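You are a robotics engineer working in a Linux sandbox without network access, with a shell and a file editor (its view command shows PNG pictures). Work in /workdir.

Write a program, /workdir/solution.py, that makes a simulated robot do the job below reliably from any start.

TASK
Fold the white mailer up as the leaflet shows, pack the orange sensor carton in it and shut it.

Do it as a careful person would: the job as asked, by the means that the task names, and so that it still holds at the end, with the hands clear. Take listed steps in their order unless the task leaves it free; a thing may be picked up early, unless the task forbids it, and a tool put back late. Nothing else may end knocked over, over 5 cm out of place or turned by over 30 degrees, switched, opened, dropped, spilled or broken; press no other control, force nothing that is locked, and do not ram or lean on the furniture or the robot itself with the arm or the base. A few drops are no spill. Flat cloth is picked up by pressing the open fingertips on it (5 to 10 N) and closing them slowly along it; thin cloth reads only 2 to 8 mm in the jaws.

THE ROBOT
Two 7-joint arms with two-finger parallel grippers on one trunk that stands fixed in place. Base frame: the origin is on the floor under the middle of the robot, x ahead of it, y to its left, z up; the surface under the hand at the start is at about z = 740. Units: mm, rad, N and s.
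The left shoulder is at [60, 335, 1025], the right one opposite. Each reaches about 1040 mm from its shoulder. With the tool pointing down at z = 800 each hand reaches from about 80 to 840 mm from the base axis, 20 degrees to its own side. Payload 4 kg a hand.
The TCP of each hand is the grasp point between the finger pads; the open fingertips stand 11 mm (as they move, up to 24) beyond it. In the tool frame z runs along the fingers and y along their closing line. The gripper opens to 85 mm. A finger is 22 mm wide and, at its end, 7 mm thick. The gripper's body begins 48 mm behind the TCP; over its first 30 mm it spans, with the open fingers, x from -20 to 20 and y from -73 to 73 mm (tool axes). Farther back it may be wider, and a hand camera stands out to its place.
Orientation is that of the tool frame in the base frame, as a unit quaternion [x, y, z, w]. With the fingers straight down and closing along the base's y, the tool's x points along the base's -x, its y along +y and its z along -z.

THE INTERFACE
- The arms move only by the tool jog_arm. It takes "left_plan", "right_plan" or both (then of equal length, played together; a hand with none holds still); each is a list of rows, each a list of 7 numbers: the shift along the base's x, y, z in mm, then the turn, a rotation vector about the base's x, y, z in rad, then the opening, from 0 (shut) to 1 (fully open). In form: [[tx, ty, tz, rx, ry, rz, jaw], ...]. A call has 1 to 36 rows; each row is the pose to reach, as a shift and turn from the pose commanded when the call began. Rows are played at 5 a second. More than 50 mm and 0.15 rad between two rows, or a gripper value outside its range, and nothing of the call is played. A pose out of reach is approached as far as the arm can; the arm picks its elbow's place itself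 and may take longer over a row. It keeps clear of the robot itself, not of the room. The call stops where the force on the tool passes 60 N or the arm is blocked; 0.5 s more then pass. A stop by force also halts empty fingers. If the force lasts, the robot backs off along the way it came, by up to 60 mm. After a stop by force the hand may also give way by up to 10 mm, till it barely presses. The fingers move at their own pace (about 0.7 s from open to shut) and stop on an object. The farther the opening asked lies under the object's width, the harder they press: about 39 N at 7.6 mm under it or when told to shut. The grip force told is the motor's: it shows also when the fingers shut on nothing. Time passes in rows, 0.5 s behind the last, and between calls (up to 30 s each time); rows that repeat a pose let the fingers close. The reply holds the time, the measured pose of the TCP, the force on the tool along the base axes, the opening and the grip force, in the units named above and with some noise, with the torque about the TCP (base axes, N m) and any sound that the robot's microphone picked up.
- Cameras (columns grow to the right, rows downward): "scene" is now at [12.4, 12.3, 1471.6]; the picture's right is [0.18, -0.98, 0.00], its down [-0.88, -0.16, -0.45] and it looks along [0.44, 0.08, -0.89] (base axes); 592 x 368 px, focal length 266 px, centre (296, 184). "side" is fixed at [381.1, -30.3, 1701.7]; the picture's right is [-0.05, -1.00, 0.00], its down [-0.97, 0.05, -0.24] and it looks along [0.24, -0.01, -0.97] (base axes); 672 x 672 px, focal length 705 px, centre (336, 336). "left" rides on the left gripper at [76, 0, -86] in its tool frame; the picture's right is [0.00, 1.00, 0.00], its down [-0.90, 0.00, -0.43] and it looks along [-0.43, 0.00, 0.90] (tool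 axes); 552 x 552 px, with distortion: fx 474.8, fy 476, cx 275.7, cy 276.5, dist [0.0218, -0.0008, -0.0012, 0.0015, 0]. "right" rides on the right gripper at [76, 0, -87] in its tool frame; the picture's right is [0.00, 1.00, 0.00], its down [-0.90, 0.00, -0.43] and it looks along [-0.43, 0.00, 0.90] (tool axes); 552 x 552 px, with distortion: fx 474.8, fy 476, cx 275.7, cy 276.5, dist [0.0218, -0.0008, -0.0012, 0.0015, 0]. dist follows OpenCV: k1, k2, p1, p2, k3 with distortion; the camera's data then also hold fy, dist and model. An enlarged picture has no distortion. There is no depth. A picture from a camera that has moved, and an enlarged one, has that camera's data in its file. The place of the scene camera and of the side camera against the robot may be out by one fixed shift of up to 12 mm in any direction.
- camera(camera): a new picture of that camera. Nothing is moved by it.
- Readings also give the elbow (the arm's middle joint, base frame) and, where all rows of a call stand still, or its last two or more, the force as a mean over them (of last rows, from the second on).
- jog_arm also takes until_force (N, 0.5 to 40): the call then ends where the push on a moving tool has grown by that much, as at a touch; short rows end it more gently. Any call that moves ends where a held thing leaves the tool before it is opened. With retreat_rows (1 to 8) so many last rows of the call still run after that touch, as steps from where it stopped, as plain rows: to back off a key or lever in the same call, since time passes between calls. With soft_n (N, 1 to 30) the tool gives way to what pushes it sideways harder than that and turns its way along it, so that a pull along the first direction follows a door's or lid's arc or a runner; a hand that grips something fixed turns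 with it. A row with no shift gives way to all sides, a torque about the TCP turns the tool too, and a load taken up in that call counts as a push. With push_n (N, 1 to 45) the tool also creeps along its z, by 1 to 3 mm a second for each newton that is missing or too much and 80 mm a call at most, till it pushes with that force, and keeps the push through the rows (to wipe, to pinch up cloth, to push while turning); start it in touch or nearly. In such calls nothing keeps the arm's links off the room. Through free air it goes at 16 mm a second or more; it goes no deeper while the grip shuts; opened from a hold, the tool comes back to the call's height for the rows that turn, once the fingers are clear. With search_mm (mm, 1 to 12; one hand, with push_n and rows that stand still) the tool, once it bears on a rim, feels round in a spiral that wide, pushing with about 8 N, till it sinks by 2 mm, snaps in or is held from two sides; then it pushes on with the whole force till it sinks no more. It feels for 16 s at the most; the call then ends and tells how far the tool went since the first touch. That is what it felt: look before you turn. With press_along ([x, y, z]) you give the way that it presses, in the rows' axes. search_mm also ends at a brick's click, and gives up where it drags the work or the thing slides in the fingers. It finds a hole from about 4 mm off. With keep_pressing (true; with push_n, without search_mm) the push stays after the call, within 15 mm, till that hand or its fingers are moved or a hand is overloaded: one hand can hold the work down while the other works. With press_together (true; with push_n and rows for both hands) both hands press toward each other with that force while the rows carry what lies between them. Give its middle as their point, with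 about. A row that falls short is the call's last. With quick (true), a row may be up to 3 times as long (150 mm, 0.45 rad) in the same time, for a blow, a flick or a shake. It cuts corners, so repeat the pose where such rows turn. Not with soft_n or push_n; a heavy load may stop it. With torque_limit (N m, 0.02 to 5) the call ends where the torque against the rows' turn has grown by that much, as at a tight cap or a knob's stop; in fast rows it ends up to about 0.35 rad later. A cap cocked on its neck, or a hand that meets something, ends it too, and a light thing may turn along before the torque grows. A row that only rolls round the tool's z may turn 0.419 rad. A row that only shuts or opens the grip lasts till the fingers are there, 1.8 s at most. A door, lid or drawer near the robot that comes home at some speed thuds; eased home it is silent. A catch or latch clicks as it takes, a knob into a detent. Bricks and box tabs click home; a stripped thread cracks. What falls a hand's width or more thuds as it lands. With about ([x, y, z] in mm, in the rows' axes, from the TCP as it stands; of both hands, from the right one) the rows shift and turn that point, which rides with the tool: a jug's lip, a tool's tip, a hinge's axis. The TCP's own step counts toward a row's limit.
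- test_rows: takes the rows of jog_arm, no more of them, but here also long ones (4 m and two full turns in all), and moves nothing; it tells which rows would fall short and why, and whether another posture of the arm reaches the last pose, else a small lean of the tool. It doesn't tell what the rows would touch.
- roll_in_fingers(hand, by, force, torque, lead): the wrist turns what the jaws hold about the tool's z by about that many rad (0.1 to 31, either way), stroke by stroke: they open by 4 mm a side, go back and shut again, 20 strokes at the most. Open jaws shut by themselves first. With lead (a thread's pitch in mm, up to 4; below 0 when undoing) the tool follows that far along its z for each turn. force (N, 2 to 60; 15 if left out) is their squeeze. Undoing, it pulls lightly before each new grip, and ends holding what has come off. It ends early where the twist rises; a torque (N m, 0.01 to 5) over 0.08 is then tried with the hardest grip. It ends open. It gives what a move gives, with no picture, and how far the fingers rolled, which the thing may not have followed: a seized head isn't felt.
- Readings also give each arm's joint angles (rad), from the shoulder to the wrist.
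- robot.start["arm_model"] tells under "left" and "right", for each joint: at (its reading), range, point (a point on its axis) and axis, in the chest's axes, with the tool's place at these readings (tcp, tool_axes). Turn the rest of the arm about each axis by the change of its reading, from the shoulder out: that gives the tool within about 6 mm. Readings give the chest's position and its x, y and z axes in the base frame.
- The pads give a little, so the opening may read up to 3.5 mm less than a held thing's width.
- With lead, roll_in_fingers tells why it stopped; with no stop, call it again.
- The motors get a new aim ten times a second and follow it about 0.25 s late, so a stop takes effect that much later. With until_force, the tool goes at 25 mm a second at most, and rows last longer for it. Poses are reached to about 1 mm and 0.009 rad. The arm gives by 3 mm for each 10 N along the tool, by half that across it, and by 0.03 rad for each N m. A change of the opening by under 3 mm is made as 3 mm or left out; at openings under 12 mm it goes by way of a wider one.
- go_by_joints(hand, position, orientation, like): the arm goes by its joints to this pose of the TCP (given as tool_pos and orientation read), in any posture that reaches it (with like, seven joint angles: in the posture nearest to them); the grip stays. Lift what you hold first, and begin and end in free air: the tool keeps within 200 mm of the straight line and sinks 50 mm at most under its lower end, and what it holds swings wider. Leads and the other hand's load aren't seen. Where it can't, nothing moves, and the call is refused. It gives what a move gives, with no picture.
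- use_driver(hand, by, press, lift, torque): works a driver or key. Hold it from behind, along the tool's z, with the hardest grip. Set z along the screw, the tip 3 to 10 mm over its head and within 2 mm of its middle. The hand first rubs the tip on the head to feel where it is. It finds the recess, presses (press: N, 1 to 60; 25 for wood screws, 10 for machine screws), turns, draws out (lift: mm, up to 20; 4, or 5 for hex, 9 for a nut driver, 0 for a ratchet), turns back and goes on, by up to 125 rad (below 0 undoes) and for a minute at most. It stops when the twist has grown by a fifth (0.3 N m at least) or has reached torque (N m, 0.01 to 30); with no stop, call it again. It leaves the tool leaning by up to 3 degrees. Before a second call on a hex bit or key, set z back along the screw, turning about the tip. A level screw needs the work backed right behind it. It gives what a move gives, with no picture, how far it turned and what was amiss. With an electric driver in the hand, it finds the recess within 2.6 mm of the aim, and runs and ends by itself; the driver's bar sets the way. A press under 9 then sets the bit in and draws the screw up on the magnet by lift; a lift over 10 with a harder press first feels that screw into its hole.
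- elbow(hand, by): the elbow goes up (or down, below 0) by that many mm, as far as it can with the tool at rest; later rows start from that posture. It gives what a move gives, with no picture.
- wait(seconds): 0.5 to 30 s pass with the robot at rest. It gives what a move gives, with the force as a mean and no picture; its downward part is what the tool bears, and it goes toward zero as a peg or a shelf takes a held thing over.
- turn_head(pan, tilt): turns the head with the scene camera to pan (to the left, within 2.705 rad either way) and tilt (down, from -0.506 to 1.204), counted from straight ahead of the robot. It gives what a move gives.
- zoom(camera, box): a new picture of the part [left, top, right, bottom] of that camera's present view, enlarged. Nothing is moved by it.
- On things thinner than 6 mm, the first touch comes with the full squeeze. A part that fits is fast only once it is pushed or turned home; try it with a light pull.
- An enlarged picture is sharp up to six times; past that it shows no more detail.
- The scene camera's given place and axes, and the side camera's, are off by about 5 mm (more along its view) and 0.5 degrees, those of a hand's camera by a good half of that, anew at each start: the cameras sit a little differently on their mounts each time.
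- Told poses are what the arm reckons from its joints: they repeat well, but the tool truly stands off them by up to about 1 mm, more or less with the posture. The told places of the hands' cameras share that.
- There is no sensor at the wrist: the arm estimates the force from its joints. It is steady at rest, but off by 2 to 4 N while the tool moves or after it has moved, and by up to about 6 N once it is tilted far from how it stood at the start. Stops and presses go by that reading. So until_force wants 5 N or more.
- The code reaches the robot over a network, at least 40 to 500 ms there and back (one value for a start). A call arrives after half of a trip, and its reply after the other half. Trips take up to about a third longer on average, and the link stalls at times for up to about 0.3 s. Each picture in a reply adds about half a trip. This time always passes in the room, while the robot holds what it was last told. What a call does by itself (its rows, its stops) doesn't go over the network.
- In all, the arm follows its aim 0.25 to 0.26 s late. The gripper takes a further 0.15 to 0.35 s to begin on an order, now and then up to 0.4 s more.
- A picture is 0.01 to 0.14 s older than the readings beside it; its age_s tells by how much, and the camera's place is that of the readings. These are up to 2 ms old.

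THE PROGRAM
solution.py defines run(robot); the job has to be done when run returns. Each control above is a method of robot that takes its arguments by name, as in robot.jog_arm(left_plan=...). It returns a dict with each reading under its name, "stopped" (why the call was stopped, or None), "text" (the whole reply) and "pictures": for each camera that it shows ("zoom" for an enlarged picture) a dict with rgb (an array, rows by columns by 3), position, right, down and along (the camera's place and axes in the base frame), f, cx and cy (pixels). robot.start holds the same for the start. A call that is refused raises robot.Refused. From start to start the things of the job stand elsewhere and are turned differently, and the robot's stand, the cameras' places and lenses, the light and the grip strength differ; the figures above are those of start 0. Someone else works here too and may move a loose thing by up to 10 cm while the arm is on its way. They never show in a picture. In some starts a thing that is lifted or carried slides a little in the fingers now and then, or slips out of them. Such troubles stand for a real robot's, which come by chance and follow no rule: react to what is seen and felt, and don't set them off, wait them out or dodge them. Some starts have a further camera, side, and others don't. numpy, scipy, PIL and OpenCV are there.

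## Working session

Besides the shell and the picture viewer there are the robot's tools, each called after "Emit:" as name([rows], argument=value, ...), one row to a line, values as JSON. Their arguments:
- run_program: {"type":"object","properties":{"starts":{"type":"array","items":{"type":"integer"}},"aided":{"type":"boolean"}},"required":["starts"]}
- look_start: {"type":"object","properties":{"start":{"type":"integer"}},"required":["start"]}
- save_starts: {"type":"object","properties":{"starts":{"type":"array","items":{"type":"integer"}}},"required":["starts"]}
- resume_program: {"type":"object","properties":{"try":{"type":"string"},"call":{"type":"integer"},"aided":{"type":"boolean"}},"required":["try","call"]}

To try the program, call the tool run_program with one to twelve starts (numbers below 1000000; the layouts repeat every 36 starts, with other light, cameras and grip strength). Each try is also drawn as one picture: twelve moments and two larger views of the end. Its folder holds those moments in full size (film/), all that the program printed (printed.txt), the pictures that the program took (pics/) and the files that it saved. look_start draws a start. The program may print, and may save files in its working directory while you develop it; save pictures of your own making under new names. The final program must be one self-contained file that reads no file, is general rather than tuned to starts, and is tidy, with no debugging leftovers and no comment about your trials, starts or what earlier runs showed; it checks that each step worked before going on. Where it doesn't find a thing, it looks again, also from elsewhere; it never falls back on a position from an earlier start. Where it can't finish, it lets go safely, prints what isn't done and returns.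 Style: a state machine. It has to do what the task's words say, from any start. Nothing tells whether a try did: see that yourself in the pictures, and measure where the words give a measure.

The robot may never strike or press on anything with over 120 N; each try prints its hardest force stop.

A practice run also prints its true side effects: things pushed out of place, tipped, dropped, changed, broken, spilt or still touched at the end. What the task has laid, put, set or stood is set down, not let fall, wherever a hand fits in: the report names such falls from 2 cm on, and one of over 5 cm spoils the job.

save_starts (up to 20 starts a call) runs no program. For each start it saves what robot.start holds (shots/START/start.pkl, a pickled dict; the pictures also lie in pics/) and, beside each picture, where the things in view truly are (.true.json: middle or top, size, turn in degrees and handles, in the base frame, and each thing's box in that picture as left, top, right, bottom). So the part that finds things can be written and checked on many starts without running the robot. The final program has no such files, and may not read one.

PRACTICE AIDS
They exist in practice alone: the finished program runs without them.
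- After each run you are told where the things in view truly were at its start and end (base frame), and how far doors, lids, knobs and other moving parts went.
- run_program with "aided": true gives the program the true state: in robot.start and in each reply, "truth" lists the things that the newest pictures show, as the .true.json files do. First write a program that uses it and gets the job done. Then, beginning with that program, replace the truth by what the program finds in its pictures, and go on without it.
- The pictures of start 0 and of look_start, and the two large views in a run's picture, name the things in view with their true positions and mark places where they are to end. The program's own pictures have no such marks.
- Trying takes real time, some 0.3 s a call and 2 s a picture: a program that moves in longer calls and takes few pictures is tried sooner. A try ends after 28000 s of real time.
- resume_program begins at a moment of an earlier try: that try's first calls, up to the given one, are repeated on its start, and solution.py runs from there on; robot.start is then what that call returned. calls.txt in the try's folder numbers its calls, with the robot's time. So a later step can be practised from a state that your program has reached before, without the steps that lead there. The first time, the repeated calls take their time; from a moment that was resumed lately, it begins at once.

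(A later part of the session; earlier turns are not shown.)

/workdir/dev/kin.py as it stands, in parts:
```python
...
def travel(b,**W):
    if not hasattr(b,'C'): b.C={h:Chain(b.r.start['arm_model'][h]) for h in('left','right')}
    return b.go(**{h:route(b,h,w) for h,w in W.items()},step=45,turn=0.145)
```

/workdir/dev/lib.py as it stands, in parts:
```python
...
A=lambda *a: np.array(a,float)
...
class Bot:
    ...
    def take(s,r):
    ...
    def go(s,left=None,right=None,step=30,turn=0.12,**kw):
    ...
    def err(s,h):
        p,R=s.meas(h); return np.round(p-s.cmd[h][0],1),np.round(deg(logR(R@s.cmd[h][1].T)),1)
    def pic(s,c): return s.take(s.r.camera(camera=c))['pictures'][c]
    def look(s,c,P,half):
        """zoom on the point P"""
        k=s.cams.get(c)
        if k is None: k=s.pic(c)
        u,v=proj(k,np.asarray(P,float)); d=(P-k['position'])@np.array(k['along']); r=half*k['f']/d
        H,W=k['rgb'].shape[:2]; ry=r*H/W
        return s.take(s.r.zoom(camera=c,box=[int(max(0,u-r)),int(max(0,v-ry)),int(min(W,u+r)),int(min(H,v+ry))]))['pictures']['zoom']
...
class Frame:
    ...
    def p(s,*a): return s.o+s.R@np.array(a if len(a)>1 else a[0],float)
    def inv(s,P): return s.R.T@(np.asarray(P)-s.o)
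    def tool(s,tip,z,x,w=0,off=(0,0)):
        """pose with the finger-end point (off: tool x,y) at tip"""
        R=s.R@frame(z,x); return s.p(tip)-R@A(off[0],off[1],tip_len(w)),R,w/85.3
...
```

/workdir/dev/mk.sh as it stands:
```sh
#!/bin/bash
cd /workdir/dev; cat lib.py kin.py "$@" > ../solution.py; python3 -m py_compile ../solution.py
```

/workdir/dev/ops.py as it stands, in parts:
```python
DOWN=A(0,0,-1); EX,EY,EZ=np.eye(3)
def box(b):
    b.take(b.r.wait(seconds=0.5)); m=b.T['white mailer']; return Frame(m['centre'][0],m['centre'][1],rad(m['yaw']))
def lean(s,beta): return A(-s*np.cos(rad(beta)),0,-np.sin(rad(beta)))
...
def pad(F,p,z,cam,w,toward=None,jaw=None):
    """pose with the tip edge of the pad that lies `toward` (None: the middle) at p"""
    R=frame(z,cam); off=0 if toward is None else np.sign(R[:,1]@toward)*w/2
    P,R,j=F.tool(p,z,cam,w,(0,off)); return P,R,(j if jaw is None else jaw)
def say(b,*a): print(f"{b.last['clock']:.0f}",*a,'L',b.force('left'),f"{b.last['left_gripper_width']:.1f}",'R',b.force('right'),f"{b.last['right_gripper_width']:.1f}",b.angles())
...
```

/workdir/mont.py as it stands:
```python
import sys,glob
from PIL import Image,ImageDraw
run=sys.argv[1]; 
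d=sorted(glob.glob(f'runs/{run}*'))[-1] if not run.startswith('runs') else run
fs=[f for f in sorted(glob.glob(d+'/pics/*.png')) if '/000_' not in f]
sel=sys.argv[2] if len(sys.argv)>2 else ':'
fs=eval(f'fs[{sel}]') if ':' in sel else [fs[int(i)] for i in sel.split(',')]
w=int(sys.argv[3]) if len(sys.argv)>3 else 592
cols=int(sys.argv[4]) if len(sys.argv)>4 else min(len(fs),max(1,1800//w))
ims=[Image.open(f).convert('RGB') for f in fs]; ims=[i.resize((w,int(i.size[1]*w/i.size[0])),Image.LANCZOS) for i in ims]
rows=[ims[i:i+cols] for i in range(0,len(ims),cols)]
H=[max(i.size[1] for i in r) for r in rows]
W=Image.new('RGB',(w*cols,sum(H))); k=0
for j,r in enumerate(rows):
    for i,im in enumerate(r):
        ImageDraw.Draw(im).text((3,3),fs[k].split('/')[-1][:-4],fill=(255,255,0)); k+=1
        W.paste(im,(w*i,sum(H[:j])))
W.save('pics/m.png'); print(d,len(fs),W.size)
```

Emit:
resume_program(try="runs/027_start0", call=135, aided=true)

```text
start 0: the program ran to its end; ended at 367 s after 45 calls; force stops 0; side effects: none; picture: runs/028_start0/film.png
truly, at the start (base frame, mm): white mailer middle [540.0, -113.0, 741.0], turned -163.0 degrees; orange sensor carton middle [610.0, 83.0, 754.0], turned -105.0 degrees; white mailer inside top [541.0, -116.0, 743.0], turned -163.0 degrees; white mailer left front ear middle [621.0, -8.0, 741.0], turned to -0.0 degrees (shut 90.0, open 0.0); white mailer front wall middle [518.0, -37.0, 741.0], turned to 0.0 degrees (shut 90.0, open 0.0); white mailer right lid wing middle [492.0, -291.0, 741.0], turned to 0.0 degrees (shut 90.0, open 0.0); white mailer right back ear middle [460.0, -218.0, 741.0], turned to 0.0 degrees (shut 90.0, open 0.0); white mailer lid middle [585.0, -263.0, 741.0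], turned to -0.0 degrees (shut 90.0, open 0.0); white mailer back wall middle [563.0, -188.0, 741.0], turned to -0.0 degrees (shut 90.0, open 0.0); white mailer right outer wall middle [429.0, -146.0, 741.0], turned to -0.0 degrees (shut 90.0, open 0.0); white mailer right front ear middle [415.0, -69.0, 741.0], turned to -0.0 degrees (shut 90.0, open 0.0); white mailer right wall top middle [399.0, -155.0, 741.0], turned to -0.0 degrees (shut 90.0, open 0.0); white mailer tuck flap middle [606.0, -333.0, 741.0], turned to -0.0 degrees (shut 90.0, open 0.0); white mailer right inner wall middle [371.0, -163.0, 741.0], turned to -0.0 degrees (shut 90.0, open 0.0); white mailer left outer wall middle [651.0, -79.0, 741.0], turned to -0.0 degrees (shut 90.0, open 0.0); white mailer left wall top middle [681.0, -71.0, 741.0], turned to -0.0 degrees (shut 90.0, open 0.0)
truly, at the end (base frame, mm): white mailer middle [442.0, -104.0, 741.0], turned -92.0 degrees; orange sensor carton middle [720.0, 170.0, 754.0], turned -90.0 degrees; white mailer inside top [446.0, -104.0, 743.0], turned -92.0 degrees; white mailer right lid wing middle [503.0, -203.0, 846.0], turned to 0.0 degrees (shut 90.0, open 0.0); white mailer right inner wall middle [440.0, -204.0, 804.0], turned to 73.4 degrees (shut 90.0, open 0.0); white mailer right wall top middle [439.0, -227.0, 788.0], turned to 26.5 degrees (shut 90.0, open 0.0); white mailer tuck flap middle [509.0, -106.0, 919.0], turned to -3.5 degrees (shut 90.0, open 0.0); white mailer right outer wall middle [439.0, -209.0, 763.0], turned to 51.8 degrees (shut 90.0, open 0.0); white mailer right front ear middle [406.0, -189.0, 771.0], turned to 87.4 degrees (shut 90.0, open 0.0); white mailer right back ear middle [474.0, -191.0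, 771.0], turned to 87.4 degrees (shut 90.0, open 0.0); white mailer left lid wing middle [508.0, -9.0, 846.0], turned to 0.0 degrees (shut 90.0, open 0.0); white mailer lid middle [505.0, -106.0, 846.0], turned to 8.3 degrees (shut 90.0, open 0.0); white mailer left inner wall middle [448.0, 73.0, 743.0], turned to 0.4 degrees (shut 90.0, open 0.0); blue patch lead middle [512.0, -463.0, 742.0]; white mailer left wall top middle [447.0, 43.0, 742.0], turned to -0.4 degrees (shut 90.0, open 0.0); white mailer left front ear middle [411.0, -18.0, 771.0], turned to 89.7 degrees (shut 90.0, open 0.0)
truly, parts that move: white mailer left front ear turns from 90 (shut) to 0 (open) degrees: -0 at the start, -0.4 to 172 on the way, 89.7 at the end; white mailer front wall turns from 90 (shut) to 0 (open) degrees: 0 at the start, 0 to 93.8 on the way, 79.7 at the end; white mailer right lid wing turns from 90 (shut) to 0 (open) degrees: 0 at the start, 0 to 0.1 on the way, 0 at the end; white mailer right back ear turns from 90 (shut) to 0 (open) degrees: 0 at the start, -0.9 to 172 on the way, 87.4 at the end; white mailer lid turns from 90 (shut) to 0 (open) degrees: -0 at the start, -0 to 9.4 on the way, 8.3 at the end; white mailer back wall turns from 90 (shut) to 0 (open) degrees: -0 at the start, -0 to 96.1 on the way, 79.8 at the end; white mailer right outer wall turns from 90 (shut) to 0 (open) degrees: -0 at the start, -1.8 to 91 on the way, 51.8 at the end; white mailer right front ear turns from 90 (shut) to 0 (open) degrees: -0 at the start, -0.4 to 172 on the way, 87.4 at the end
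-104.0, 741.0] -92.0 t0
337 (125, 88) L [-2.6  6.2 28.3] 0.0 R [-1.8 -1.4  0.7] 44.1 bw=79 fw=79 lbe=90 lfe=90 low=1 lid=8 rbe=90 rfe=90 riw=30 row=65 rwt=2 @[442.0, -104.0, 741.0] -92.0 t0
338 (100, 92) L [-2.6  6.1 28.2] 0.0 R [-0.4 -2.   0. ] 44.1 bw=79 fw=79 lbe=90 lfe=90 low=1 lid=8 rbe=90 rfe=90 riw=35 row=77 rwt=3 @[442.0, -104.0, 741.0] -92.0 t0
339 (85, 93) L [-2.5  5.9 27.9] 0.0 R [-0.6 -1.7  0. ] 44.1 bw=79 fw=79 lbe=90 lfe=90 low=1 lid=8 rbe=90 rfe=90 riw=36 row=84 rwt=3 @[443.0, -104.0, 741.0] -92.0 t0
340 (70, 88) L [-2.5  6.1 27.9] 0.0 R [-0.6 -2.1  1. ] 44.1 bw=79 fw=79 lbe=90 lfe=90 low=1 lid=8 rbe=90 rfe=90 riw=42 row=90 rwt=4 @[443.0, -104.0, 741.0] -92.0 t0
342 (58, 78) L [-2.3  5.9 28.2] 0.0 R [-0.7 -2.3  3.1] 44.1 bw=79 fw=79 lbe=90 lfe=90 low=1 lid=8 rbe=90 rfe=90 riw=60 row=90 rwt=9 @[443.0, -104.0, 741.0] -92.0 t0
343 (51, 66) L [-2.3  5.7 27.7] 0.0 R [ 1.  -1.4  2.5] 44.1 bw=79 fw=79 lbe=90 lfe=90 low=1 lid=8 rbe=93 rfe=93 riw=75 row=91 rwt=12 @[443.0, -104.0, 741.0] -92.0 t0
344 (49, 52) L [-2.3  5.7 28.1] 0.0 R [ 0.  -0.7  3.1] 44.1 bw=79 fw=79 lbe=90 lfe=90 low=1 lid=8 rbe=93 rfe=93 riw=94 row=91 rwt=12 @[443.0, -104.0, 741.0] -92.0 t0
345 (49, 40) L [-2.3  5.7 27.9] 0.0 R [ 0.7 -0.1  5.3] 44.1 bw=79 fw=79 lbe=90 lfe=90 low=1 lid=8 rbe=92 rfe=92 riw=110 row=91 rwt=11 @[443.0, -104.0, 741.0] -92.0 t0
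346 (49, 28) L [-2.3  5.7 27.8] 0.0 R [0.8 0.6 3.6] 44.1 bw=79 fw=79 lbe=90 lfe=90 low=1 lid=8 rbe=90 rfe=90 riw=121 row=90 rwt=11 @[443.0, -104.0, 741.0] -92.0 t0
348 (61, 26, 30) L [-2.2  5.5 27.9] 0.0 R [-0.1  2.7  0.6] 30.7 bw=79 fw=79 lbe=90 lfe=90 low=1 lid=8 rbe=90 rfe=90 riw=134 row=90 rwt=9 @[443.0, -104.0, 741.0] -92.0 t0
349 (71, 24, 20) L [-2.   5.3 27.9] 0.0 R [-0.2  4.5  3.3] 22.9 bw=80 fw=79 lbe=90 lfe=90 low=1 lid=8 rbe=90 rfe=90 riw=129 row=90 rwt=26 @[443.0, -104.0, 741.0] -92.0 t0
351 (77, 22, 14) L [-2.   5.2 27.8] 0.0 R [-1.3  3.5  4.3] 16.5 bw=80 fw=80 lbe=90 lfe=90 low=1 lid=8 rbe=90 rfe=90 riw=125 row=90 rwt=41 @[443.0, -104.0, 741.0] -92.0 t0
353 (80, 22, 10, 0) L [-2.   5.3 27.8] 0.0 R [ 0.1 -0.7  2.6] 9.3 bw=80 fw=80 lbe=90 lfe=90 low=1 lid=8 rbe=90 rfe=90 riw=123 row=90 rwt=57 @[443.0, -105.0, 741.0] -92.0 t0
355 free L [-1.8  5.2 27.3] 0.0 R [-0.5 -0.4 -0.8] 29.9 bw=80 fw=80 lbe=90 lfe=90 low=1 lid=8 rbe=87 rfe=87 riw=73 row=52 rwt=26 @[443.0, -105.0, 741.0] -92.0 t0
367 L [ 0.9  1.  -0.7] 29.9 R [-0.2 -0.2 -0.1] 29.9 lfe=90 lid=8 rbe=87 rfe=87 riw=73 row=52 rwt=26 tf=-4 @[442.0, -104.0, 741.0] -92.0 t0
```

```bash
cd /workdir; tail -12 runs/028_start0/calls.txt; head -14 runs/028_start0/printed.txt | cut -c1-220; python3 mont.py 028 -2: 800 2
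cat > dev/e4.py <<'E'
def run(robot):
    b=Bot(robot); b.take(b.r.wait(seconds=.5)); M=Frame(443,-105,rad(-92)); h='right'; p,R=b.cmd[h]
    for d in(2,4,6,8,10,12,14,16):
        b.go(**{h:[(p-A(0,0,d),R,0)]}); say(b,d,b.err(h)[0])
    b.go(**{h:[(p-A(0,0,4),R,0)]}); say(b)
    b.go(**{h:[(p-A(0,0,4),R,.3)]*3}); say(b)
    b.go(**{h:[(p+A(0,0,90),R,.3)]}); say(b)
E
dev/mk.sh ops.py e4.py
```

```text
169 345.9 s camera
170 346.2 s zoom
171 347.8 s jog_arm
172 349.4 s jog_arm
173 350.9 s jog_arm
174 352.6 s jog_arm
175 354.9 s jog_arm
176 356.5 s jog_arm
177 362.0 s jog_arm
178 365.5 s jog_arm
179 366.7 s wait
180 366.8 s zoom
294 press -12.8 L [-4.7  9.1 29.7] 0.0 R [-0.3 -0.9  1.1] 33.1 bw=79 fw=79 lbe=90 lfe=90 lid=8 rbe=90 rfe=90 @[441.0, -103.0, 741.0] -91.0 t0
299 push 7.0 11.3 L [-4.4  9.1 29.9] 0.0 R [  0.1 -12.    2.1] 31.6 bw=79 fw=79 lbe=90 lfe=90 lid=8 rfe=90 @[442.0, -103.0, 741.0] -91.0 t0
301 arc L [-4.2  8.9 29.2] 0.0 R [ -2.  -13.8   4.7] 31.6 bw=79 fw=79 lbe=90 lfe=90 lid=8 rbe=90 rfe=90 riw=18 rwt=13 @[442.0, -103.0, 741.0] -91.0 t0
304 arc L [-4.1  8.8 29.4] 0.0 R [-0.9 -3.5  4.4] 31.3 bw=79 fw=79 lbe=90 lfe=90 lid=8 rbe=90 rfe=90 riw=88 rwt=7 @[442.0, -103.0, 741.0] -91.0 t0
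305 off L [-4.2  8.7 29.2] 0.0 R [ 0.1  1.3 -0.1] 31.3 bw=79 fw=79 lbe=90 lfe=90 lid=8 rbe=90 rfe=90 riw=42 @[442.0, -103.0, 741.0] -91.0 t0
306 free L [-3.9  8.8 29.9] 0.0 R [-1.3  0.2  0.2] 31.3 bw=79 fw=79 lbe=90 lfe=90 lid=8 rbe=90 rfe=90 riw=42 @[442.0, -103.0, 741.0] -91.0 t0
320 pinch L [-3.3  7.7 29.1] 0.0 R [ 0.2 -4.8  1.1] 2.9 bw=79 fw=79 lbe=90 lfe=90 lid=8 rbe=90 rfe=90 riw=79 row=3 rwt=9 @[442.0, -103.0, 741.0] -92.0 t0
322 20 L [-3.3  7.6 28.8] 0.0 R [-1.  -3.4 -1.3] 2.9 bw=79 fw=79 lbe=90 lfe=90 lid=8 rbe=90 rfe=90 riw=61 row=22 rwt=7 @[442.0, -103.0, 741.0] -92.0 t0
323 50 L [-3.2  7.2 28.8] 0.0 R [ 0.7 -0.6 -4.1] 3.2 bw=79 fw=79 lbe=90 lfe=90 lid=8 rbe=90 rfe=90 riw=36 row=53 rwt=2 @[442.0, -103.0, 741.0] -92.0 t0
325 80 L [-3.4  7.2 29.2] 0.0 R [ 1.5 -1.9 -7.6] 3.2 bw=79 fw=79 lbe=90 lfe=90 low=1 lid=8 rbe=90 rfe=90 riw=12 row=80 rwt=-2 @[442.0, -104.0, 742.0] -92.0 t1
326 90 L [-3.4  7.4 29.5] 0.0 R [ 0.8 -3.8 -5.9] 3.2 bw=79 fw=79 lbe=90 lfe=90 low=1 lid=8 rbe=90 rfe=90 riw=2 row=90 rwt=-2 @[442.0, -104.0, 742.0] -92.0 t0
332 free L [-2.8  6.6 28.3] 0.0 R [0.  0.3 0.9] 44.1 bw=79 fw=79 lbe=90 lfe=90 low=1 lid=8 rfe=90 riw=28 row=48 rwt=1 @[442.0, -104.0, 741.0] -92.0 t0
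336 (150, 78) L [-2.7  6.4 28.1] 0.0 R [-0.5 -1.7  1.2] 44.1 bw=79 fw=79 lbe=90 lfe=90 low=1 lid=8 rfe=90 riw=28 row=52 rwt=2 @[442.0, -104.0, 741.0] -92.0 t0
337 (125, 88) L [-2.6  6.2 28.3] 0.0 R [-1.8 -1.4  0.7] 44.1 bw=79 fw=79 lbe=90 lfe=90 low=1 lid=8 rbe=90 rfe=90 riw=30 row=65 rwt=2 @[442.0, -104.0, 741.0] -92.0 t0
runs/028_start0 2 (1600, 497)
```

View /workdir/pics/m.png

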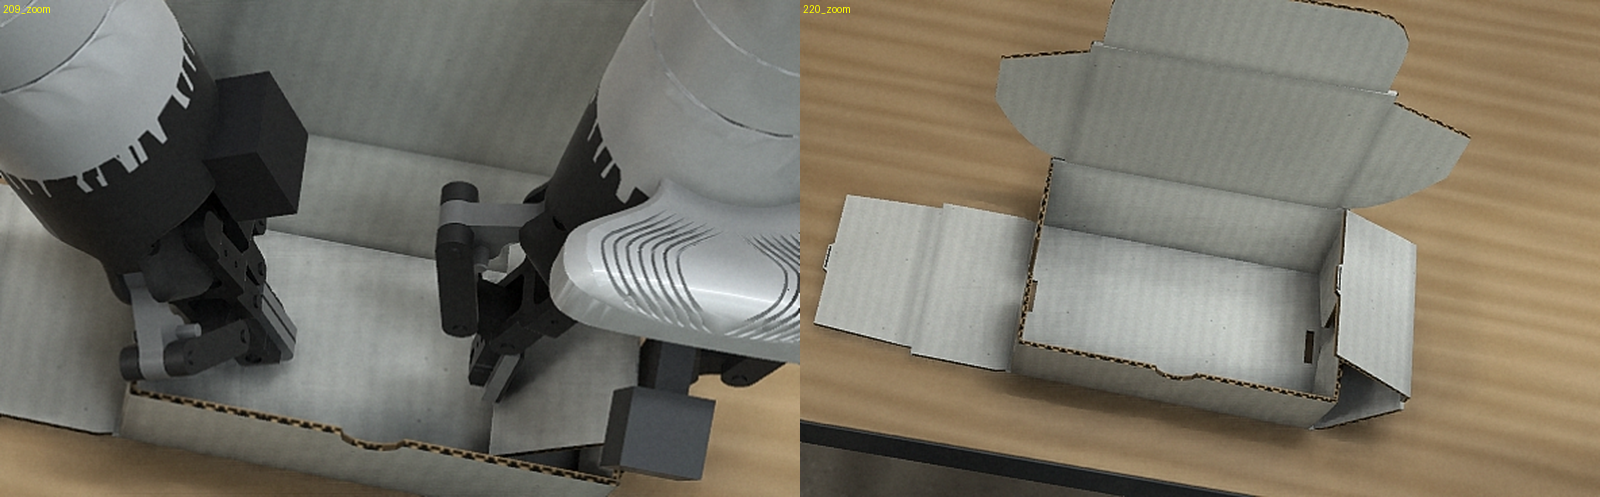

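Emit:
resume_program(try="runs/028_start0", call=174, aided=true)

```text
start 0: the program ran to its end; ended at 365 s after 12 calls; force stops 0; side effects: mailer is still touched; picture: runs/029_start0/film.png
truly, at the start (base frame, mm): white mailer middle [540.0, -113.0, 741.0], turned -163.0 degrees; orange sensor carton middle [610.0, 83.0, 754.0], turned -105.0 degrees; white mailer inside top [541.0, -116.0, 743.0], turned -163.0 degrees; white mailer left front ear middle [621.0, -8.0, 741.0], turned to -0.0 degrees (shut 90.0, open 0.0); white mailer front wall middle [518.0, -37.0, 741.0], turned to 0.0 degrees (shut 90.0, open 0.0); white mailer right lid wing middle [492.0, -291.0, 741.0], turned to 0.0 degrees (shut 90.0, open 0.0); white mailer right back ear middle [460.0, -218.0, 741.0], turned to 0.0 degrees (shut 90.0, open 0.0); white mailer lid middle [585.0, -263.0, 741.0], turned to -0.0 degrees (shut 90.0, open 0.0); white mailer back wall middle [563.0, -188.0, 741.0], turned to -0.0 degrees (shut 90.0, open 0.0); white mailer right outer wall middle [429.0, -146.0, 741.0], turned to -0.0 degrees (shut 90.0, open 0.0); white mailer right front ear middle [415.0, -69.0, 741.0], turned to -0.0 degrees (shut 90.0, open 0.0); white mailer right wall top middle [399.0, -155.0, 741.0], turned to -0.0 degrees (shut 90.0, open 0.0); white mailer tuck flap middle [606.0, -333.0, 741.0], turned to -0.0 degrees (shut 90.0, open 0.0); white mailer right inner wall middle [371.0, -163.0, 741.0], turned to -0.0 degrees (shut 90.0, open 0.0); white mailer left outer wall middle [651.0, -79.0, 741.0], turned to -0.0 degrees (shut 90.0, open 0.0); white mailer left wall top middle [681.0, -71.0, 741.0], turned to -0.0 degrees (shut 90.0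, open 0.0)
truly, at the end (base frame, mm): white mailer middle [443.0, -105.0, 741.0], turned -92.0 degrees; orange sensor carton middle [720.0, 170.0, 754.0], turned -90.0 degrees; white mailer inside top [447.0, -105.0, 743.0], turned -92.0 degrees; white mailer left front ear middle [412.0, -19.0, 771.0], turned to 89.7 degrees (shut 90.0, open 0.0); white mailer left back ear middle [480.0, -21.0, 771.0], turned to 89.8 degrees (shut 90.0, open 0.0); white mailer front wall middle [387.0, -103.0, 768.0], turned to 79.9 degrees (shut 90.0, open 0.0); white mailer left outer wall middle [446.0, 11.0, 742.0], turned to 0.9 degrees (shut 90.0, open 0.0); white mailer right inner wall middle [440.0, -202.0, 801.0], turned to 73.4 degrees (shut 90.0, open 0.0); white mailer back wall middle [499.0, -106.0, 769.0], turned to 80.0 degrees (shut 90.0, open 0.0); white mailer right lid wing middle [503.0, -203.0, 846.0], turned to 0.0 degrees (shut 90.0, open 0.0); white mailer right wall top middle [440.0, -227.0, 788.0], turned to 33.3 degrees (shut 90.0, open 0.0); white mailer left wall top middle [447.0, 42.0, 742.0], turned to -0.4 degrees (shut 90.0, open 0.0); white mailer right front ear middle [407.0, -189.0, 771.0], turned to 87.8 degrees (shut 90.0, open 0.0); white mailer lid middle [506.0, -106.0, 846.0], turned to 8.3 degrees (shut 90.0, open 0.0); white mailer left lid wing middle [508.0, -9.0, 846.0], turned to 0.0 degrees (shut 90.0, open 0.0); white mailer right back ear middle [475.0, -191.0, 771.0], turned to 87.8 degrees (shut 90.0, open 0.0)
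truly, parts that move: white mailer left front ear turns from 90 (shut) to 0 (open) degrees: -0 at the start, -0 to 89.7 on the way, 89.7 at the end; white mailer front wall turns from 90 (shut) to 0 (open) degrees: 0 at the start, 0 to 79.9 on the way, 79.9 at the end; white mailer right lid wing turns from 90 (shut) to 0 (open) degrees: 0 at the start, 0 to 0 on the way, 0 at the end; white mailer right back ear turns from 90 (shut) to 0 (open) degrees: 0 at the start, 0 to 93.4 on the way, 87.8 at the end; white mailer lid turns from 90 (shut) to 0 (open) degrees: -0 at the start, -0 to 8.3 on the way, 8.3 at the end; white mailer back wall turns from 90 (shut) to 0 (open) degrees: -0 at the start, -0 to 80 on the way, 80 at the end; white mailer right outer wall turns from 90 (shut) to 0 (open) degrees: -0 at the start, -0.1 to 91 on the way, 89.6 at the end; white mailer right front ear turns from 90 (shut) to 0 (open) degrees: -0 at the start, -0 to 93.3 on the way, 87.8 at the end
355 2 [ 0.  -0.1  2. ] L [-1.9  5.3 27.4] 0.0 R [-0.6 -2.7  8.7] 9.3 bw=80 fw=80 lbe=90 lfe=90 low=1 lid=8 rbe=90 rfe=90 riw=121 row=90 rwt=58 @[443.0, -105.0, 741.0] -92.0 t0
356 4 [ 0.  -0.1  4. ] L [-1.9  5.2 27.6] 0.0 R [-0.9 -2.9 10.5] 9.3 bw=80 fw=80 lbe=90 lfe=90 low=1 lid=8 rbe=90 rfe=90 riw=121 row=90 rwt=58 @[443.0, -105.0, 741.0] -92.0 t0
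356 6 [0.1 0.  6. ] L [-1.7  5.1 27.5] 0.0 R [-1.6 -3.4 15.2] 9.3 bw=80 fw=80 lbe=90 lfe=90 low=1 lid=8 rbe=90 rfe=90 riw=121 row=90 rwt=58 @[443.0, -105.0, 741.0] -92.0 t0
357 8 [0.1 0.  8. ] L [-1.7  5.2 27.4] 0.0 R [-2.5 -4.  19.9] 9.3 bw=80 fw=80 lbe=90 lfe=90 low=1 lid=8 rbe=90 rfe=90 riw=121 row=90 rwt=58 @[443.0, -104.0, 741.0] -92.0 t0
358 10 [0.1 0.  9.9] L [-1.6  5.1 27.4] 0.0 R [-3.2 -4.6 24.3] 9.3 bw=80 fw=80 lbe=90 lfe=90 low=1 lid=8 rbe=90 rfe=90 riw=121 row=90 rwt=59 @[443.0, -104.0, 741.0] -92.0 t0
359 12 [ 0.2  0.  11.9] L [-1.5  5.  27.1] 0.0 R [-4.  -5.4 29.4] 9.3 bw=80 fw=80 lbe=90 lfe=90 low=1 lid=8 rbe=90 rfe=90 riw=120 row=90 rwt=59 @[443.0, -104.0, 741.0] -92.0 t0
360 14 [ 0.2  0.  13.9] L [-1.3  5.1 27.2] 0.0 R [-4.7 -6.  34. ] 9.3 bw=80 fw=80 lbe=90 lfe=90 low=1 lid=8 rbe=90 rfe=90 riw=120 row=90 rwt=59 @[443.0, -104.0, 741.0] -92.0 t0
361 16 [ 0.3  0.1 15.8] L [-1.3  5.  27. ] 0.0 R [-5.5 -6.8 39. ] 9.3 bw=80 fw=80 lbe=90 lfe=90 low=1 lid=8 rbe=90 rfe=90 riw=120 row=90 rwt=60 @[443.0, -104.0, 741.0] -92.0 t0
362 L [-1.8  5.3 27.8] 0.0 R [-1.4 -3.2 12.4] 9.3 bw=80 fw=80 lbe=90 lfe=90 low=1 lid=8 rbe=90 rfe=90 riw=120 row=90 rwt=60 @[443.0, -104.0, 741.0] -92.0 t0
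364 L [-1.7  5.3 27.7] 0.0 R [-1.5  2.2  1.6] 26.1 bw=80 fw=80 lbe=90 lfe=90 low=1 lid=8 rbe=89 rfe=89 riw=115 row=90 rwt=50 @[443.0, -104.0, 741.0] -92.0 t0
365 L [-1.6  5.1 27.5] 0.0 R [-0.5  0.   0.4] 26.1 bw=80 fw=80 lbe=90 lfe=90 low=1 lid=8 rbe=88 rfe=88 riw=73 rwt=33 @[443.0, -105.0, 741.0] -92.0 t0
```

```bash
cd /workdir; cat > dev/e4.py <<'E'
def run(robot):
    b=Bot(robot); b.take(b.r.wait(seconds=.5)); M=Frame(443,-105,rad(-92)); h='right'; s=1
    F=lambda z,j,o=10:pad(M,A(s*85,-12,z),DOWN,-EY,o,None,j/85.3)
    b.go(**{h:[F(34,16)]*2}); say(b)
    b.go(**{h:[F(34,6.5)]*3}); say(b,b.last['right_grip_force'])
    for d in(3,6,9,12,15,18,21):
        b.go(**{h:[F(34-d,6.5)]}); say(b,d,b.err(h)[0],b.last['right_grip_force'])
    z=34-21+b.err(h)[0][2]
    b.go(**{h:[F(z,6.5)]}); say(b)
    b.go(**{h:[F(z,25)]*3}); say(b)
    b.go(**{h:[F(110,25)]}); say(b)
E
dev/mk.sh ops.py e4.py
```

```text
(no output)
```

Emit:
resume_program(try="runs/028_start0", call=173, aided=true)

```text
start 0: the program ran to its end; ended at 365 s after 13 calls; force stops 0; side effects: mailer is still touched; picture: runs/030_start0/film.png
truly, at the start (base frame, mm): white mailer middle [540.0, -113.0, 741.0], turned -163.0 degrees; orange sensor carton middle [610.0, 83.0, 754.0], turned -105.0 degrees; white mailer inside top [541.0, -116.0, 743.0], turned -163.0 degrees; white mailer left front ear middle [621.0, -8.0, 741.0], turned to -0.0 degrees (shut 90.0, open 0.0); white mailer front wall middle [518.0, -37.0, 741.0], turned to 0.0 degrees (shut 90.0, open 0.0); white mailer right lid wing middle [492.0, -291.0, 741.0], turned to 0.0 degrees (shut 90.0, open 0.0); white mailer right back ear middle [460.0, -218.0, 741.0], turned to 0.0 degrees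 (shut 90.0, open 0.0); white mailer lid middle [585.0, -263.0, 741.0], turned to -0.0 degrees (shut 90.0, open 0.0); white mailer back wall middle [563.0, -188.0, 741.0], turned to -0.0 degrees (shut 90.0, open 0.0); white mailer right outer wall middle [429.0, -146.0, 741.0], turned to -0.0 degrees (shut 90.0, open 0.0); white mailer right front ear middle [415.0, -69.0, 741.0], turned to -0.0 degrees (shut 90.0, open 0.0); white mailer right wall top middle [399.0, -155.0, 741.0], turned to -0.0 degrees (shut 90.0, open 0.0); white mailer tuck flap middle [606.0, -333.0, 741.0], turned to -0.0 degrees (shut 90.0, open 0.0); white mailer right inner wall middle [371.0, -163.0, 741.0], turned to -0.0 degrees (shut 90.0, open 0.0); white mailer left outer wall middle [651.0, -79.0, 741.0], turned to -0.0 degrees (shut 90.0, open 0.0); white mailer left wall top middle [681.0, -71.0, 741.0], turned to -0.0 degrees (shut 90.0, open 0.0)
truly, at the end (base frame, mm): white mailer middle [443.0, -105.0, 741.0], turned -91.0 degrees; orange sensor carton middle [720.0, 170.0, 754.0], turned -90.0 degrees; white mailer inside top [447.0, -105.0, 743.0], turned -91.0 degrees; white mailer left front ear middle [412.0, -19.0, 771.0], turned to 89.6 degrees (shut 90.0, open 0.0); white mailer left back ear middle [480.0, -21.0, 771.0], turned to 89.8 degrees (shut 90.0, open 0.0); white mailer front wall middle [387.0, -104.0, 768.0], turned to 80.0 degrees (shut 90.0, open 0.0); white mailer left outer wall middle [446.0, 11.0, 742.0], turned to 0.8 degrees (shut 90.0, open 0.0); white mailer right inner wall middle [441.0, -203.0, 801.0], turned to 73.4 degrees (shut 90.0, open 0.0); white mailer back wall middle [500.0, -107.0, 769.0], turned to 80.0 degrees (shut 90.0,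 open 0.0); white mailer right lid wing middle [503.0, -204.0, 846.0], turned to 0.0 degrees (shut 90.0, open 0.0); white mailer right wall top middle [440.0, -228.0, 788.0], turned to 32.9 degrees (shut 90.0, open 0.0); white mailer left wall top middle [447.0, 41.0, 742.0], turned to -0.4 degrees (shut 90.0, open 0.0); white mailer right front ear middle [407.0, -190.0, 771.0], turned to 87.3 degrees (shut 90.0, open 0.0); white mailer right outer wall middle [441.0, -211.0, 763.0], turned to 51.9 degrees (shut 90.0, open 0.0); white mailer right back ear middle [475.0, -192.0, 771.0], turned to 87.2 degrees (shut 90.0, open 0.0); white mailer lid middle [506.0, -107.0, 846.0], turned to 8.3 degrees (shut 90.0, open 0.0)
truly, parts that move: white mailer left front ear turns from 90 (shut) to 0 (open) degrees: -0 at the start, -0 to 89.7 on the way, 89.6 at the end; white mailer front wall turns from 90 (shut) to 0 (open) degrees: 0 at the start, 0 to 80 on the way, 80 at the end; white mailer right lid wing turns from 90 (shut) to 0 (open) degrees: 0 at the start, 0 to 0 on the way, 0 at the end; white mailer right back ear turns from 90 (shut) to 0 (open) degrees: 0 at the start, 0 to 93.4 on the way, 87.2 at the end; white mailer lid turns from 90 (shut) to 0 (open) degrees: -0 at the start, -0 to 8.3 on the way, 8.3 at the end; white mailer back wall turns from 90 (shut) to 0 (open) degrees: -0 at the start, -0 to 80.1 on the way, 80 at the end; white mailer right outer wall turns from 90 (shut) to 0 (open) degrees: -0 at the start, -0.1 to 91 on the way, 51.9 at the end; white mailer right front ear turns from 90 (shut) to 0 (open) degrees: -0 at the start, -0 to 93.3 on the way, 87.3 at the end
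354 L [-2.6  3.9 27.2] 0.0 R [-0.2  3.4 -1.5] 17.7 bw=80 fw=80 lbe=90 lfe=90 low=1 lid=8 rbe=90 rfe=90 riw=123 row=90 rwt=44 @[443.0, -105.0, 741.0] -92.0 t0
355 18.1 L [-2.6  3.7 27.2] 0.0 R [-1.6  3.1 -0.7] 10.4 bw=80 fw=80 lbe=90 lfe=90 low=1 lid=8 rbe=90 rfe=90 riw=123 row=90 rwt=53 @[443.0, -105.0, 741.0] -92.0 t0
356 3 [-0.7 -0.1  0.4] 15.2 L [-2.4  3.5 26.9] 0.0 R [-2.8  1.1  3.2] 9.3 bw=80 fw=80 lbe=90 lfe=90 low=1 lid=8 rbe=90 rfe=90 riw=122 row=90 rwt=57 @[443.0, -105.0, 741.0] -92.0 t0
357 6 [-0.7 -0.2  3.2] 13.9 L [-2.3  3.6 26.8] 0.0 R [-4.   0.4 10.6] 9.3 bw=80 fw=80 lbe=90 lfe=90 low=1 lid=8 rbe=90 rfe=90 riw=121 row=90 rwt=59 @[443.0, -105.0, 741.0] -92.0 t0
358 9 [-0.6 -0.2  6.1] 14.5 L [-2.   3.3 26.7] 0.0 R [-5.2 -0.8 18.1] 9.3 bw=80 fw=80 lbe=90 lfe=90 low=1 lid=8 rbe=90 rfe=90 riw=120 row=90 rwt=60 @[443.0, -105.0, 741.0] -92.0 t0
359 12 [-0.3  0.1  7.5] 14.8 L [-1.9  3.3 26.6] 0.0 R [-5.6 -1.  21.4] 9.3 bw=80 fw=80 lbe=90 lfe=90 low=1 lid=8 rbe=90 rfe=90 riw=119 row=90 rwt=60 @[443.0, -105.0, 741.0] -92.0 t0
360 15 [ 0.1 -0.2  8.4] 15.6 L [-2.   3.3 26.6] 0.0 R [-4.2 -1.5 23.7] 9.3 bw=80 fw=80 lbe=90 lfe=90 low=1 lid=8 rbe=90 rfe=90 riw=119 row=90 rwt=60 @[443.0, -105.0, 741.0] -91.0 t0
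360 18 [ 0.4 -0.1  8.6] 15.7 L [-2.   3.3 26.6] 0.0 R [-3.8 -0.6 24.6] 9.3 bw=80 fw=80 lbe=90 lfe=90 low=1 lid=8 rbe=90 rfe=90 riw=119 row=90 rwt=61 @[443.0, -105.0, 741.0] -91.0 t0
361 21 [ 1.  -0.3  8.3] 15.8 L [-1.9  3.2 26.5] 0.0 R [-4.8 -1.2 24.7] 9.3 bw=80 fw=80 lbe=90 lfe=90 low=1 lid=8 rbe=90 rfe=90 riw=119 row=90 rwt=61 @[443.0, -105.0, 741.0] -91.0 t0
362 L [-2.3  3.5 27.3] 0.0 R [0.5 0.2 3.2] 9.3 bw=80 fw=80 lbe=90 lfe=90 low=1 lid=8 rbe=90 rfe=90 riw=119 row=90 rwt=61 @[443.0, -105.0, 741.0] -91.0 t0
364 L [-2.2  3.5 26.9] 0.0 R [-0.7  0.8  3. ] 25.5 bw=80 fw=80 lbe=90 lfe=90 low=1 lid=8 rbe=89 rfe=89 riw=115 row=90 rwt=52 @[443.0, -105.0, 741.0] -91.0 t0
365 L [-2.3  3.7 26.8] 0.0 R [-0.9  0.3 -0.2] 25.2 bw=80 fw=80 lbe=90 lfe=90 low=1 lid=8 rbe=87 rfe=87 riw=73 row=52 rwt=33 @[443.0, -105.0, 741.0] -91.0 t0
```

```bash
cd /workdir; cat > dev/e4.py <<'E'
def run(robot):
    b=Bot(robot); M=box(b); h='right'
    for k in b.T:
        if 'wall' in k and 'pivot' in b.T[k]: print(k,M.inv(b.T[k]['pivot']),M.inv(b.T[k]['centre']),b.T[k]['now'],[M.inv(x) for x in b.T[k].get('handles',[])])
    travel(b,right=M.tool((205,-50,15),DOWN,(0,-1,0),80))
    b.cams[h]=b.pic(h); b.look(h,M.p(205,0,2),22)
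    travel(b,right=M.tool((235,0,30),lean(1,35),(0,0,1),80))
    b.cams[h]=b.pic(h); b.look(h,M.p(205,0,2),22)
    travel(b,right=M.tool((235,0,100),lean(1,35),(0,0,1),80))
    travel(b,right=M.tool((55,0,80),DOWN,(-1,0,0),20))
    b.cams[h]=b.pic(h); b.look(h,M.p(82,0,2),25)
E
dev/mk.sh ops.py e4.py
```

```text
(no output)
```

Emit:
resume_program(try="runs/027_start0", call=135, aided=true)

```text
start 0: the program ran to its end; ended at 293 s after 11 calls; force stops 0; side effects: none; picture: runs/031_start0/film.png
truly, at the start (base frame, mm): white mailer middle [540.0, -113.0, 741.0], turned -163.0 degrees; orange sensor carton middle [610.0, 83.0, 754.0], turned -105.0 degrees; white mailer inside top [541.0, -116.0, 743.0], turned -163.0 degrees; white mailer left front ear middle [621.0, -8.0, 741.0], turned to -0.0 degrees (shut 90.0, open 0.0); white mailer front wall middle [518.0, -37.0, 741.0], turned to 0.0 degrees (shut 90.0, open 0.0); white mailer right lid wing middle [492.0, -291.0, 741.0], turned to 0.0 degrees (shut 90.0, open 0.0); white mailer right back ear middle [460.0, -218.0, 741.0], turned to 0.0 degrees (shut 90.0, open 0.0); white mailer lid middle [585.0, -263.0, 741.0], turned to -0.0 degrees (shut 90.0, open 0.0); white mailer back wall middle [563.0, -188.0, 741.0], turned to -0.0 degrees (shut 90.0, open 0.0); white mailer right outer wall middle [429.0, -146.0, 741.0], turned to -0.0 degrees (shut 90.0, open 0.0); white mailer right front ear middle [415.0, -69.0, 741.0], turned to -0.0 degrees (shut 90.0, open 0.0); white mailer right wall top middle [399.0, -155.0, 741.0], turned to -0.0 degrees (shut 90.0, open 0.0); white mailer tuck flap middle [606.0, -333.0, 741.0], turned to -0.0 degrees (shut 90.0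, open 0.0); white mailer right inner wall middle [371.0, -163.0, 741.0], turned to -0.0 degrees (shut 90.0, open 0.0); white mailer left outer wall middle [651.0, -79.0, 741.0], turned to -0.0 degrees (shut 90.0, open 0.0); white mailer left wall top middle [681.0, -71.0, 741.0], turned to -0.0 degrees (shut 90.0, open 0.0)
truly, at the end (base frame, mm): white mailer middle [443.0, -96.0, 741.0], turned -89.0 degrees; orange sensor carton middle [720.0, 170.0, 754.0], turned -90.0 degrees; white mailer inside top [447.0, -96.0, 743.0], turned -89.0 degrees; white mailer right lid wing middle [509.0, -193.0, 846.0], turned to 0.0 degrees (shut 90.0, open 0.0); white mailer right front ear middle [409.0, -182.0, 771.0], turned to 89.9 degrees (shut 90.0, open 0.0); white mailer right back ear middle [478.0, -181.0, 771.0], turned to 89.5 degrees (shut 90.0, open 0.0); white mailer lid middle [508.0, -96.0, 845.0], turned to 8.3 degrees (shut 90.0, open 0.0); white mailer front wall middle [386.0, -97.0, 768.0], turned to 79.2 degrees (shut 90.0, open 0.0); white mailer back wall middle [500.0, -96.0, 769.0], turned to 78.7 degrees (shut 90.0, open 0.0); white mailer right outer wall middle [444.0, -212.0, 742.0], turned to 0.1 degrees (shut 90.0, open 0.0); white mailer tuck flap middle [513.0, -96.0, 919.0], turned to -3.5 degrees (shut 90.0, open 0.0); white mailer right wall top middle [444.0, -243.0, 742.0], turned to -0.4 degrees (shut 90.0, open 0.0); white mailer right inner wall middle [445.0, -273.0, 742.0], turned to 0.4 degrees (shut 90.0, open 0.0); white mailer left front ear middle [407.0, -12.0, 771.0], turned to 89.7 degrees (shut 90.0, open 0.0); white mailer left back ear middle [476.0, -11.0, 771.0], turned to 89.8 degrees (shut 90.0, open 0.0); white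 mailer left lid wing middle [506.0, 1.0, 846.0], turned to 0.0 degrees (shut 90.0, open 0.0)
truly, parts that move: white mailer left front ear turns from 90 (shut) to 0 (open) degrees: -0 at the start, -0 to 89.7 on the way, 89.7 at the end; white mailer front wall turns from 90 (shut) to 0 (open) degrees: 0 at the start, 0 to 79.2 on the way, 79.2 at the end; white mailer right lid wing turns from 90 (shut) to 0 (open) degrees: 0 at the start, 0 to 0 on the way, 0 at the end; white mailer right back ear turns from 90 (shut) to 0 (open) degrees: 0 at the start, 0 to 89.6 on the way, 89.5 at the end; white mailer lid turns from 90 (shut) to 0 (open) degrees: -0 at the start, -0 to 8.3 on the way, 8.3 at the end; white mailer back wall turns from 90 (shut) to 0 (open) degrees: -0 at the start, -0 to 79.3 on the way, 78.7 at the end; white mailer right outer wall turns from 90 (shut) to 0 (open) degrees: -0 at the start, -0 to 0.1 on the way, 0.1 at the end; white mailer right front ear turns from 90 (shut) to 0 (open) degrees: -0 at the start, -0 to 90 on the way, 89.9 at the end
right inner wall [150.   -1.4   1. ] [177.   -0.9   1. ] 0.4 [array([196.1,  -1.6,   2. ])]
right wall top [144.   -0.5   2. ] [147.   -0.4   2. ] -0.4 []
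right outer wall [89.  -0.4  2. ] [116.  -1.   2.] 0.0 []
left inner wall [-150.     1.4    2. ] [-176.     0.9    2. ] 0.5 [array([-196.1,    1.6,    2. ])]
left wall top [-143.     0.5    2. ] [-147.     1.4    2. ] -0.4 []
```

```bash
cd /workdir; python3 mont.py 031 : 552 3
```

```text
runs/031_start0 6 (1656, 1104)
```

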